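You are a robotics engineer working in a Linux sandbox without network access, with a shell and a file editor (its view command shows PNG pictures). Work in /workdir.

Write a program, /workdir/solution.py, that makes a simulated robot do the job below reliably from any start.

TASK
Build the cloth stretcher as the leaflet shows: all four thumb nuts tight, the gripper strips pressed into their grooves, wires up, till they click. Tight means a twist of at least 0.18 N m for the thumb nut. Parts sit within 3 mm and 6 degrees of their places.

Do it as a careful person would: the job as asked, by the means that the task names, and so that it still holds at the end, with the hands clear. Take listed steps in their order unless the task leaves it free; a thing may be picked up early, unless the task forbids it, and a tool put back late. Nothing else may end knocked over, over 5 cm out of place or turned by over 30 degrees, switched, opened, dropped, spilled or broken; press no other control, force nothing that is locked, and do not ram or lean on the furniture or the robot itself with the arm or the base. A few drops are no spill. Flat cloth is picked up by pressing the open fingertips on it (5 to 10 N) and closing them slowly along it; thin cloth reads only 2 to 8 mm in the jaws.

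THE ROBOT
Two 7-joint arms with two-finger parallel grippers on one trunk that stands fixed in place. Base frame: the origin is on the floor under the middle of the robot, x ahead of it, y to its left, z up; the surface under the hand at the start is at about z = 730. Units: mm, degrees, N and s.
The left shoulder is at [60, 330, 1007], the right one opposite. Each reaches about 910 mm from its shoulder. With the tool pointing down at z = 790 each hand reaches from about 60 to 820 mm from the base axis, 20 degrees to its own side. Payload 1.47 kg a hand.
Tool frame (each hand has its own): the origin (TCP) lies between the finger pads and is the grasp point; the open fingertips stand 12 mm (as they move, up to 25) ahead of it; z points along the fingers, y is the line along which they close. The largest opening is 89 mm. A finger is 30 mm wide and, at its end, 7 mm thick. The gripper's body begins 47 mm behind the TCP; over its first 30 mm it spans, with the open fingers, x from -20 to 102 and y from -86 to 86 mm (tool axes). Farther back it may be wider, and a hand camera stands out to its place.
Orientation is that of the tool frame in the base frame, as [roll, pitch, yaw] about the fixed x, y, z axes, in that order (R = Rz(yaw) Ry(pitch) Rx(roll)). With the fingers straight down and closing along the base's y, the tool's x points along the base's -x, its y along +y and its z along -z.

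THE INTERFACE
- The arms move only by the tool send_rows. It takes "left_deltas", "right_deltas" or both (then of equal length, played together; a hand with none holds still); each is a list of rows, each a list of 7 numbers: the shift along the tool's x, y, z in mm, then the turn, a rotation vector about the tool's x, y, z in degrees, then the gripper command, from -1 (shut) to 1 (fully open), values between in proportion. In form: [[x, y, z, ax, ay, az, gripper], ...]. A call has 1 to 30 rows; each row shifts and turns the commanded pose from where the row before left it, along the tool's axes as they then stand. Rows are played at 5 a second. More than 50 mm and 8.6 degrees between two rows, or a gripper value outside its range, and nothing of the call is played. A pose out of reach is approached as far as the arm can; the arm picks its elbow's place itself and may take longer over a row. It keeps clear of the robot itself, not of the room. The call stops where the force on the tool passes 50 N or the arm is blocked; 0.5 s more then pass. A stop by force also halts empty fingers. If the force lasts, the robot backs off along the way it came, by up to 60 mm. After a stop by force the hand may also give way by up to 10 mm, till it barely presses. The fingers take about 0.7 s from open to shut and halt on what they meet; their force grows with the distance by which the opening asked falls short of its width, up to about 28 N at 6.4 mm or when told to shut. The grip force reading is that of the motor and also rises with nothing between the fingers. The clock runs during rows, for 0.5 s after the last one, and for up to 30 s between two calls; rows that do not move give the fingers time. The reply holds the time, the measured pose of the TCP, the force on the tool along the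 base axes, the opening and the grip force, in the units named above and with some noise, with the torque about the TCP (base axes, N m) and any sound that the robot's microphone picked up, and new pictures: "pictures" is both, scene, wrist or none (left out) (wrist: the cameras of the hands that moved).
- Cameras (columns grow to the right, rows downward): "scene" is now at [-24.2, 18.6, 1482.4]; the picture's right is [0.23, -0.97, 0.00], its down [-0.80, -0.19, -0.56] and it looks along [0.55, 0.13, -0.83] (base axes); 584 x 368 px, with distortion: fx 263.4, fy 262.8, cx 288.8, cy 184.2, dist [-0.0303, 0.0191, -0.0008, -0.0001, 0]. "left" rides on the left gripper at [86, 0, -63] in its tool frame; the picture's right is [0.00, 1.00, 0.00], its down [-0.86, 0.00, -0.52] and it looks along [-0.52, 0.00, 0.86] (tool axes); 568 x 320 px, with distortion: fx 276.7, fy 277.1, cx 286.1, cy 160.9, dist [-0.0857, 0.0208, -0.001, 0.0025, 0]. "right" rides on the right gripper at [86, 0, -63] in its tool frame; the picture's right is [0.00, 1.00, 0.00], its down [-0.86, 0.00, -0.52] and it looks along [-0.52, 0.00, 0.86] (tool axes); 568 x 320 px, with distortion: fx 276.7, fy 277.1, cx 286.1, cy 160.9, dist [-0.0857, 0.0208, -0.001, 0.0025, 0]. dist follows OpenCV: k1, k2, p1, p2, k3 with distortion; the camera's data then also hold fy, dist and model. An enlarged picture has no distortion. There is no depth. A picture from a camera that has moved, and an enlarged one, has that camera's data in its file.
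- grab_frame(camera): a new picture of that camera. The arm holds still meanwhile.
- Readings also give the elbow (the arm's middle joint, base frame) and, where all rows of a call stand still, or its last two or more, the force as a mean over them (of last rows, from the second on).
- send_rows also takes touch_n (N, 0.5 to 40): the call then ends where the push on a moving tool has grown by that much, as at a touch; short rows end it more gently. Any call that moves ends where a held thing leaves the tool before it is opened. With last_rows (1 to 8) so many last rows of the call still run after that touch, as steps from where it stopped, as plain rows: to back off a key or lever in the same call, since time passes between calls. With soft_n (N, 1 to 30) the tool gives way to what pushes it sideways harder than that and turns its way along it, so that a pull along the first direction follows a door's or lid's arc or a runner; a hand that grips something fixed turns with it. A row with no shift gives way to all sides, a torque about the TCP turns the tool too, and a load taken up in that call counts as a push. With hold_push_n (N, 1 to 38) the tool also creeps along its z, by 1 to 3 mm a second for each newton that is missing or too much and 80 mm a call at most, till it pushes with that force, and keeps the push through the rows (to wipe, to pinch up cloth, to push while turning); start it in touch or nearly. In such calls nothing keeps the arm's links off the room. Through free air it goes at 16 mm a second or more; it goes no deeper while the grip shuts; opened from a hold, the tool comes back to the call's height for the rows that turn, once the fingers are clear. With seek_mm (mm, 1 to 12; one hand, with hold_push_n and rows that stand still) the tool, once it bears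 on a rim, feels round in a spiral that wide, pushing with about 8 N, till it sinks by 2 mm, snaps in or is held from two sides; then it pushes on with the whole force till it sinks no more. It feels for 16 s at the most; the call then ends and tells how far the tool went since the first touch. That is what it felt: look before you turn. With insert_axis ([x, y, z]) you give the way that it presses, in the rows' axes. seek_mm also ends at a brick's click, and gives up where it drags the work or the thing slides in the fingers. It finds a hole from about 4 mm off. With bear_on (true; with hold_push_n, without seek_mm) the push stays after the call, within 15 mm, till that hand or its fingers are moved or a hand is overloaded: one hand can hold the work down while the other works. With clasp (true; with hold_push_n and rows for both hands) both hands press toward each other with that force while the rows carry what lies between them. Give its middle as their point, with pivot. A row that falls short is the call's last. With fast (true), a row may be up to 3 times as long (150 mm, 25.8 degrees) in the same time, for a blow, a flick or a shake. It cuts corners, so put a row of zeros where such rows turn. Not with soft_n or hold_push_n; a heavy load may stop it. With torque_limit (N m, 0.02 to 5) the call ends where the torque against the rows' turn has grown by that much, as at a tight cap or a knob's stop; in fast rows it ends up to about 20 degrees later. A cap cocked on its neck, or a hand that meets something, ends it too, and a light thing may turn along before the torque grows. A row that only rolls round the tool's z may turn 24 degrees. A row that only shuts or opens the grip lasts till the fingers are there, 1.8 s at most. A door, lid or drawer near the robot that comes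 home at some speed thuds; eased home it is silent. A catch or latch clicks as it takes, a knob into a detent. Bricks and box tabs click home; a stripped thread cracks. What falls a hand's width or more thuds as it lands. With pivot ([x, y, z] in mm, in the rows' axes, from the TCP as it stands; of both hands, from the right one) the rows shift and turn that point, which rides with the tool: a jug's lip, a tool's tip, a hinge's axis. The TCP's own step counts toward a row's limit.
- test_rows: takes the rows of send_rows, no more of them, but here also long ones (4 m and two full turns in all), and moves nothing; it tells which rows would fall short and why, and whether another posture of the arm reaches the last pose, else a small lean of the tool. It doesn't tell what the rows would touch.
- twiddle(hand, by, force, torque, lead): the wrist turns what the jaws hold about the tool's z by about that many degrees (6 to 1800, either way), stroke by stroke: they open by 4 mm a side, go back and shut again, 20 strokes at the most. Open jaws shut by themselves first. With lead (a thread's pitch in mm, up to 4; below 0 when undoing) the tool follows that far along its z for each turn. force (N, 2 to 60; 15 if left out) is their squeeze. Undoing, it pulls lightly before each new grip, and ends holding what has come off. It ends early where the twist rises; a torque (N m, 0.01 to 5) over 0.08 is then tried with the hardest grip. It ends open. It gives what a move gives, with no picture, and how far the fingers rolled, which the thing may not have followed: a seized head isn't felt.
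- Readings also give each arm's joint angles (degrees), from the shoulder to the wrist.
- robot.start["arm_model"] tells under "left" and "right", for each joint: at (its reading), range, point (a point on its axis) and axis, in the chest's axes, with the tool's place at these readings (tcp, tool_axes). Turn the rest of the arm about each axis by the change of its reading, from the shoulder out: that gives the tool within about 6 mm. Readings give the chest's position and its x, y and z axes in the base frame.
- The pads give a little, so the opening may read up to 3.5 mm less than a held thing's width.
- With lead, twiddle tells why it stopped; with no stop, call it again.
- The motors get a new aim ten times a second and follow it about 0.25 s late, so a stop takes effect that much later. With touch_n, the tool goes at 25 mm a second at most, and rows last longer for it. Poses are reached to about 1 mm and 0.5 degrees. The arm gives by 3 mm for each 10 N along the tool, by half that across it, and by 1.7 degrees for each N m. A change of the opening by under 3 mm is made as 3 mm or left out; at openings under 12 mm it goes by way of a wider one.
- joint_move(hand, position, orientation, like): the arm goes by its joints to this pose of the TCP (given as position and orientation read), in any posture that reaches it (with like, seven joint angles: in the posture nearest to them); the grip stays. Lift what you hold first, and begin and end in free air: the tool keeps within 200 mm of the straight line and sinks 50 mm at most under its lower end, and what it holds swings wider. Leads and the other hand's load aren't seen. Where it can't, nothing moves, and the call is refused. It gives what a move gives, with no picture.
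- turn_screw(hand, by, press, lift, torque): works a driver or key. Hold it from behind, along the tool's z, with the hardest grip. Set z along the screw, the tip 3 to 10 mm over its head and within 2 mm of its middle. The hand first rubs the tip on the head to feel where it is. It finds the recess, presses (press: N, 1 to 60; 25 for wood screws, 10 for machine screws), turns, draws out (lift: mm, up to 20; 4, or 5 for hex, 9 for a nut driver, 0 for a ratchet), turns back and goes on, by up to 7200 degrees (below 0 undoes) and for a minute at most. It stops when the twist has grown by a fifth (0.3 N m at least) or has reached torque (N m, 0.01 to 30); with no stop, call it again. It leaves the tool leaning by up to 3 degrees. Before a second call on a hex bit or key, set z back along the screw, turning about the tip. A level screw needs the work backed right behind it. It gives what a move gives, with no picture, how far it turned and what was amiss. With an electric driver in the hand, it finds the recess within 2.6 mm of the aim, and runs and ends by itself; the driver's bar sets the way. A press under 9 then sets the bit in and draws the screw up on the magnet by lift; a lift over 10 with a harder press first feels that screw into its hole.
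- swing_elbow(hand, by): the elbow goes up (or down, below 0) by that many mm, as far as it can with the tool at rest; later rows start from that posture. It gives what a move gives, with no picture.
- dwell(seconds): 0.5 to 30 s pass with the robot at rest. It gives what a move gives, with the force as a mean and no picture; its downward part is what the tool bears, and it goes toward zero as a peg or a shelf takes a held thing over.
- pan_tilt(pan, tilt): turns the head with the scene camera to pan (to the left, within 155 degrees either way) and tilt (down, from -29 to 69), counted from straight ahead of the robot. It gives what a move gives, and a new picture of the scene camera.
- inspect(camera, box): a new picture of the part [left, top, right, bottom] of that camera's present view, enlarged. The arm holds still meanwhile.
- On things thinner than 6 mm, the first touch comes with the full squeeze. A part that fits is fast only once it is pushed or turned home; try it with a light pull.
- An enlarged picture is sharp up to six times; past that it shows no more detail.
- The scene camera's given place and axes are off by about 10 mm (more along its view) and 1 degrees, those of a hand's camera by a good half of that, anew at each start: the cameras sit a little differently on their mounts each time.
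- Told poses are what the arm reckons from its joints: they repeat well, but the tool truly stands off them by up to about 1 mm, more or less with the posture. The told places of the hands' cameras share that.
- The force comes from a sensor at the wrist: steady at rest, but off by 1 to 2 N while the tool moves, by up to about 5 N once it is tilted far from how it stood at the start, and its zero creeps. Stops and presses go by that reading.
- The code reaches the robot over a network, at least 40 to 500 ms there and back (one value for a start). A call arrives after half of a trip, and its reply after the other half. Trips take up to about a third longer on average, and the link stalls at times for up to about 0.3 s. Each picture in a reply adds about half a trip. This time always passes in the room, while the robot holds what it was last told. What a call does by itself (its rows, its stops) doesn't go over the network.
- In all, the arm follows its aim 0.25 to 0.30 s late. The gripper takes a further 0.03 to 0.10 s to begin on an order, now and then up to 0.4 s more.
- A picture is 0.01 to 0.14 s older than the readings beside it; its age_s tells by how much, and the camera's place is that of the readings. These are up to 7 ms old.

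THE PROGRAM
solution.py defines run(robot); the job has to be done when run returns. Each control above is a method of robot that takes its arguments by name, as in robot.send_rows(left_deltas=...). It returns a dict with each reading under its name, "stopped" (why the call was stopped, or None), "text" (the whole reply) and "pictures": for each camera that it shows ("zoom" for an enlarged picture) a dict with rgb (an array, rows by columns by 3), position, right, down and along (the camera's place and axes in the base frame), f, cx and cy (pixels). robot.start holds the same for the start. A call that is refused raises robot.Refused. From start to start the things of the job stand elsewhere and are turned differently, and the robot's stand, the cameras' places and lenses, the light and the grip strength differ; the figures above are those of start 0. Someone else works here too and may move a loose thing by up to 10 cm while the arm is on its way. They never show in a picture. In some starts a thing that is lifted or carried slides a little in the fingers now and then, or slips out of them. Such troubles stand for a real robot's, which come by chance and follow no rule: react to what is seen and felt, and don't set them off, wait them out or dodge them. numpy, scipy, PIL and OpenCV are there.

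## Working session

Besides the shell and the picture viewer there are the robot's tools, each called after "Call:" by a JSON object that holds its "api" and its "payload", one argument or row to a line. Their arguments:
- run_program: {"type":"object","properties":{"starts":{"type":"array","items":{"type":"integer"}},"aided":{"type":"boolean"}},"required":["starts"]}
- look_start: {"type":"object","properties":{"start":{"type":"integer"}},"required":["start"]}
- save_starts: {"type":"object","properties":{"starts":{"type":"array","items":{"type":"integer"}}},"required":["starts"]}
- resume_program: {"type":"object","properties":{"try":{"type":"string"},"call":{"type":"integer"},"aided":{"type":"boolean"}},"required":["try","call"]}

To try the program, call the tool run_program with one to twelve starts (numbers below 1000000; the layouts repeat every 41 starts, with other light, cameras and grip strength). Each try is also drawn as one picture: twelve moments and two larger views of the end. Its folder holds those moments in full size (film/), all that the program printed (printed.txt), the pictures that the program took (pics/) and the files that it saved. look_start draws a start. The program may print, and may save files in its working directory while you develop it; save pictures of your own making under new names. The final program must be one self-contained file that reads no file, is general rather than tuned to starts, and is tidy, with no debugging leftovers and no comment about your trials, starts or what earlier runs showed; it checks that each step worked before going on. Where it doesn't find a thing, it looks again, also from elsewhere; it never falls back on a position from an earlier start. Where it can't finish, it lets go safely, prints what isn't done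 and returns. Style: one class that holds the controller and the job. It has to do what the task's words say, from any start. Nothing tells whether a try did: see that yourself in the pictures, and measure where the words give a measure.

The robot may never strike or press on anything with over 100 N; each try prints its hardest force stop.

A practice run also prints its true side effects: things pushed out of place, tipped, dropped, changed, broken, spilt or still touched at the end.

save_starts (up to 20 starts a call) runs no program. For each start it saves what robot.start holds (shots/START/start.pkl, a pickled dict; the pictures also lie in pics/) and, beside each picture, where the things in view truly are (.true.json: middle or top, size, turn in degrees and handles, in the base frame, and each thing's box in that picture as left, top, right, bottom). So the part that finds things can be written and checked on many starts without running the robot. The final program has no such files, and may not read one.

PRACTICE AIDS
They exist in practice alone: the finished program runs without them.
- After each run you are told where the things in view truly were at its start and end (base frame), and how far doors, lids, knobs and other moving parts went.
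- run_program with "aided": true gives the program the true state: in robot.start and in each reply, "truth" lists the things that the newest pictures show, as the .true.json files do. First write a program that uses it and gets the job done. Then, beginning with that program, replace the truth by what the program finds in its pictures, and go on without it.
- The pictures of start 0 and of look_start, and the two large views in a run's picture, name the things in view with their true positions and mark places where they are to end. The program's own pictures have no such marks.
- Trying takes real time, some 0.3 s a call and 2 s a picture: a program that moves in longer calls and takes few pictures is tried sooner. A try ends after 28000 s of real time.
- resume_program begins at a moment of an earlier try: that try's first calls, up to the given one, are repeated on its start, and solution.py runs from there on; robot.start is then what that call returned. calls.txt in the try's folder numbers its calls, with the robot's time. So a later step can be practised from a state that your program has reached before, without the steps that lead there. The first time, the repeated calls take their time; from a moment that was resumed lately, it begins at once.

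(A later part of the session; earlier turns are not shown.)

View /tmp/a.png

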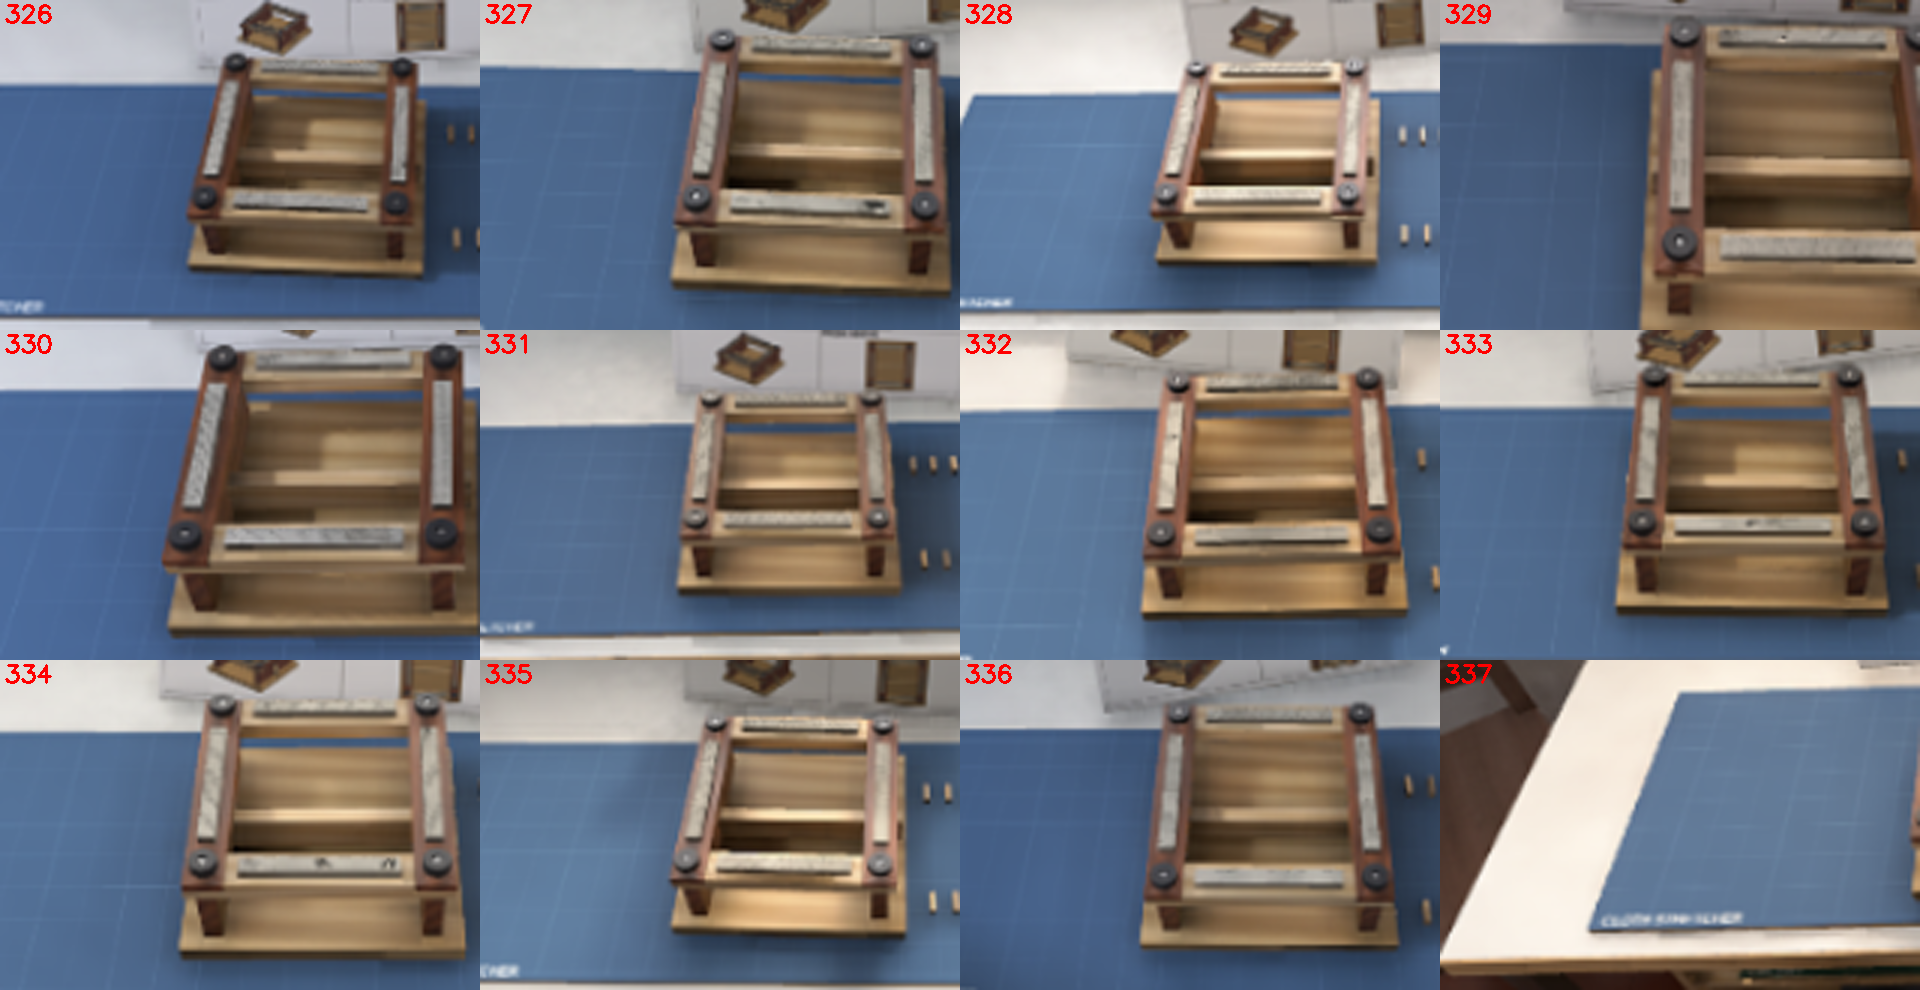

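View /workdir/runs/053_start337/film.png

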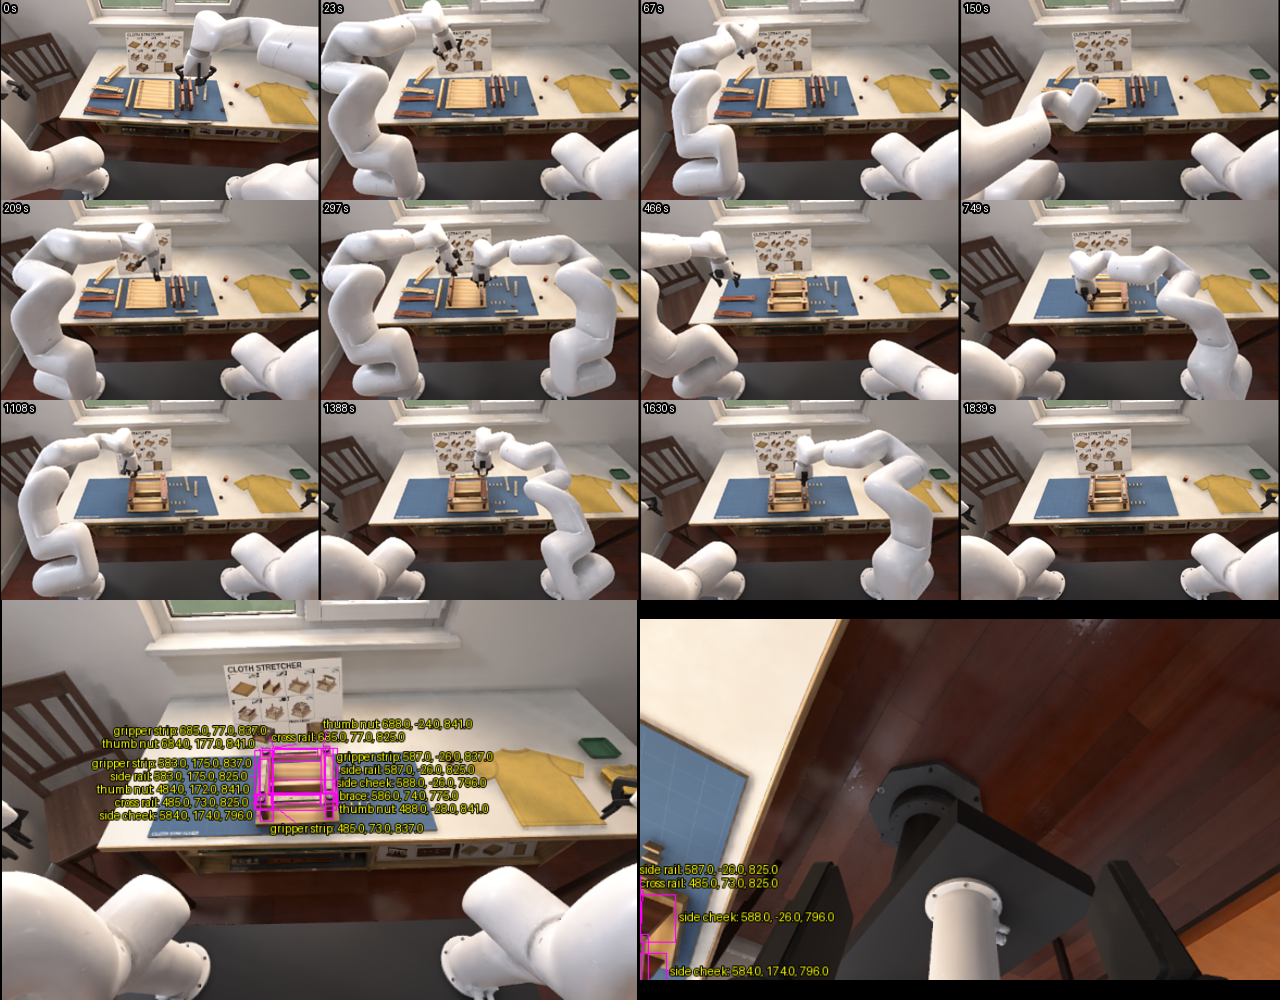

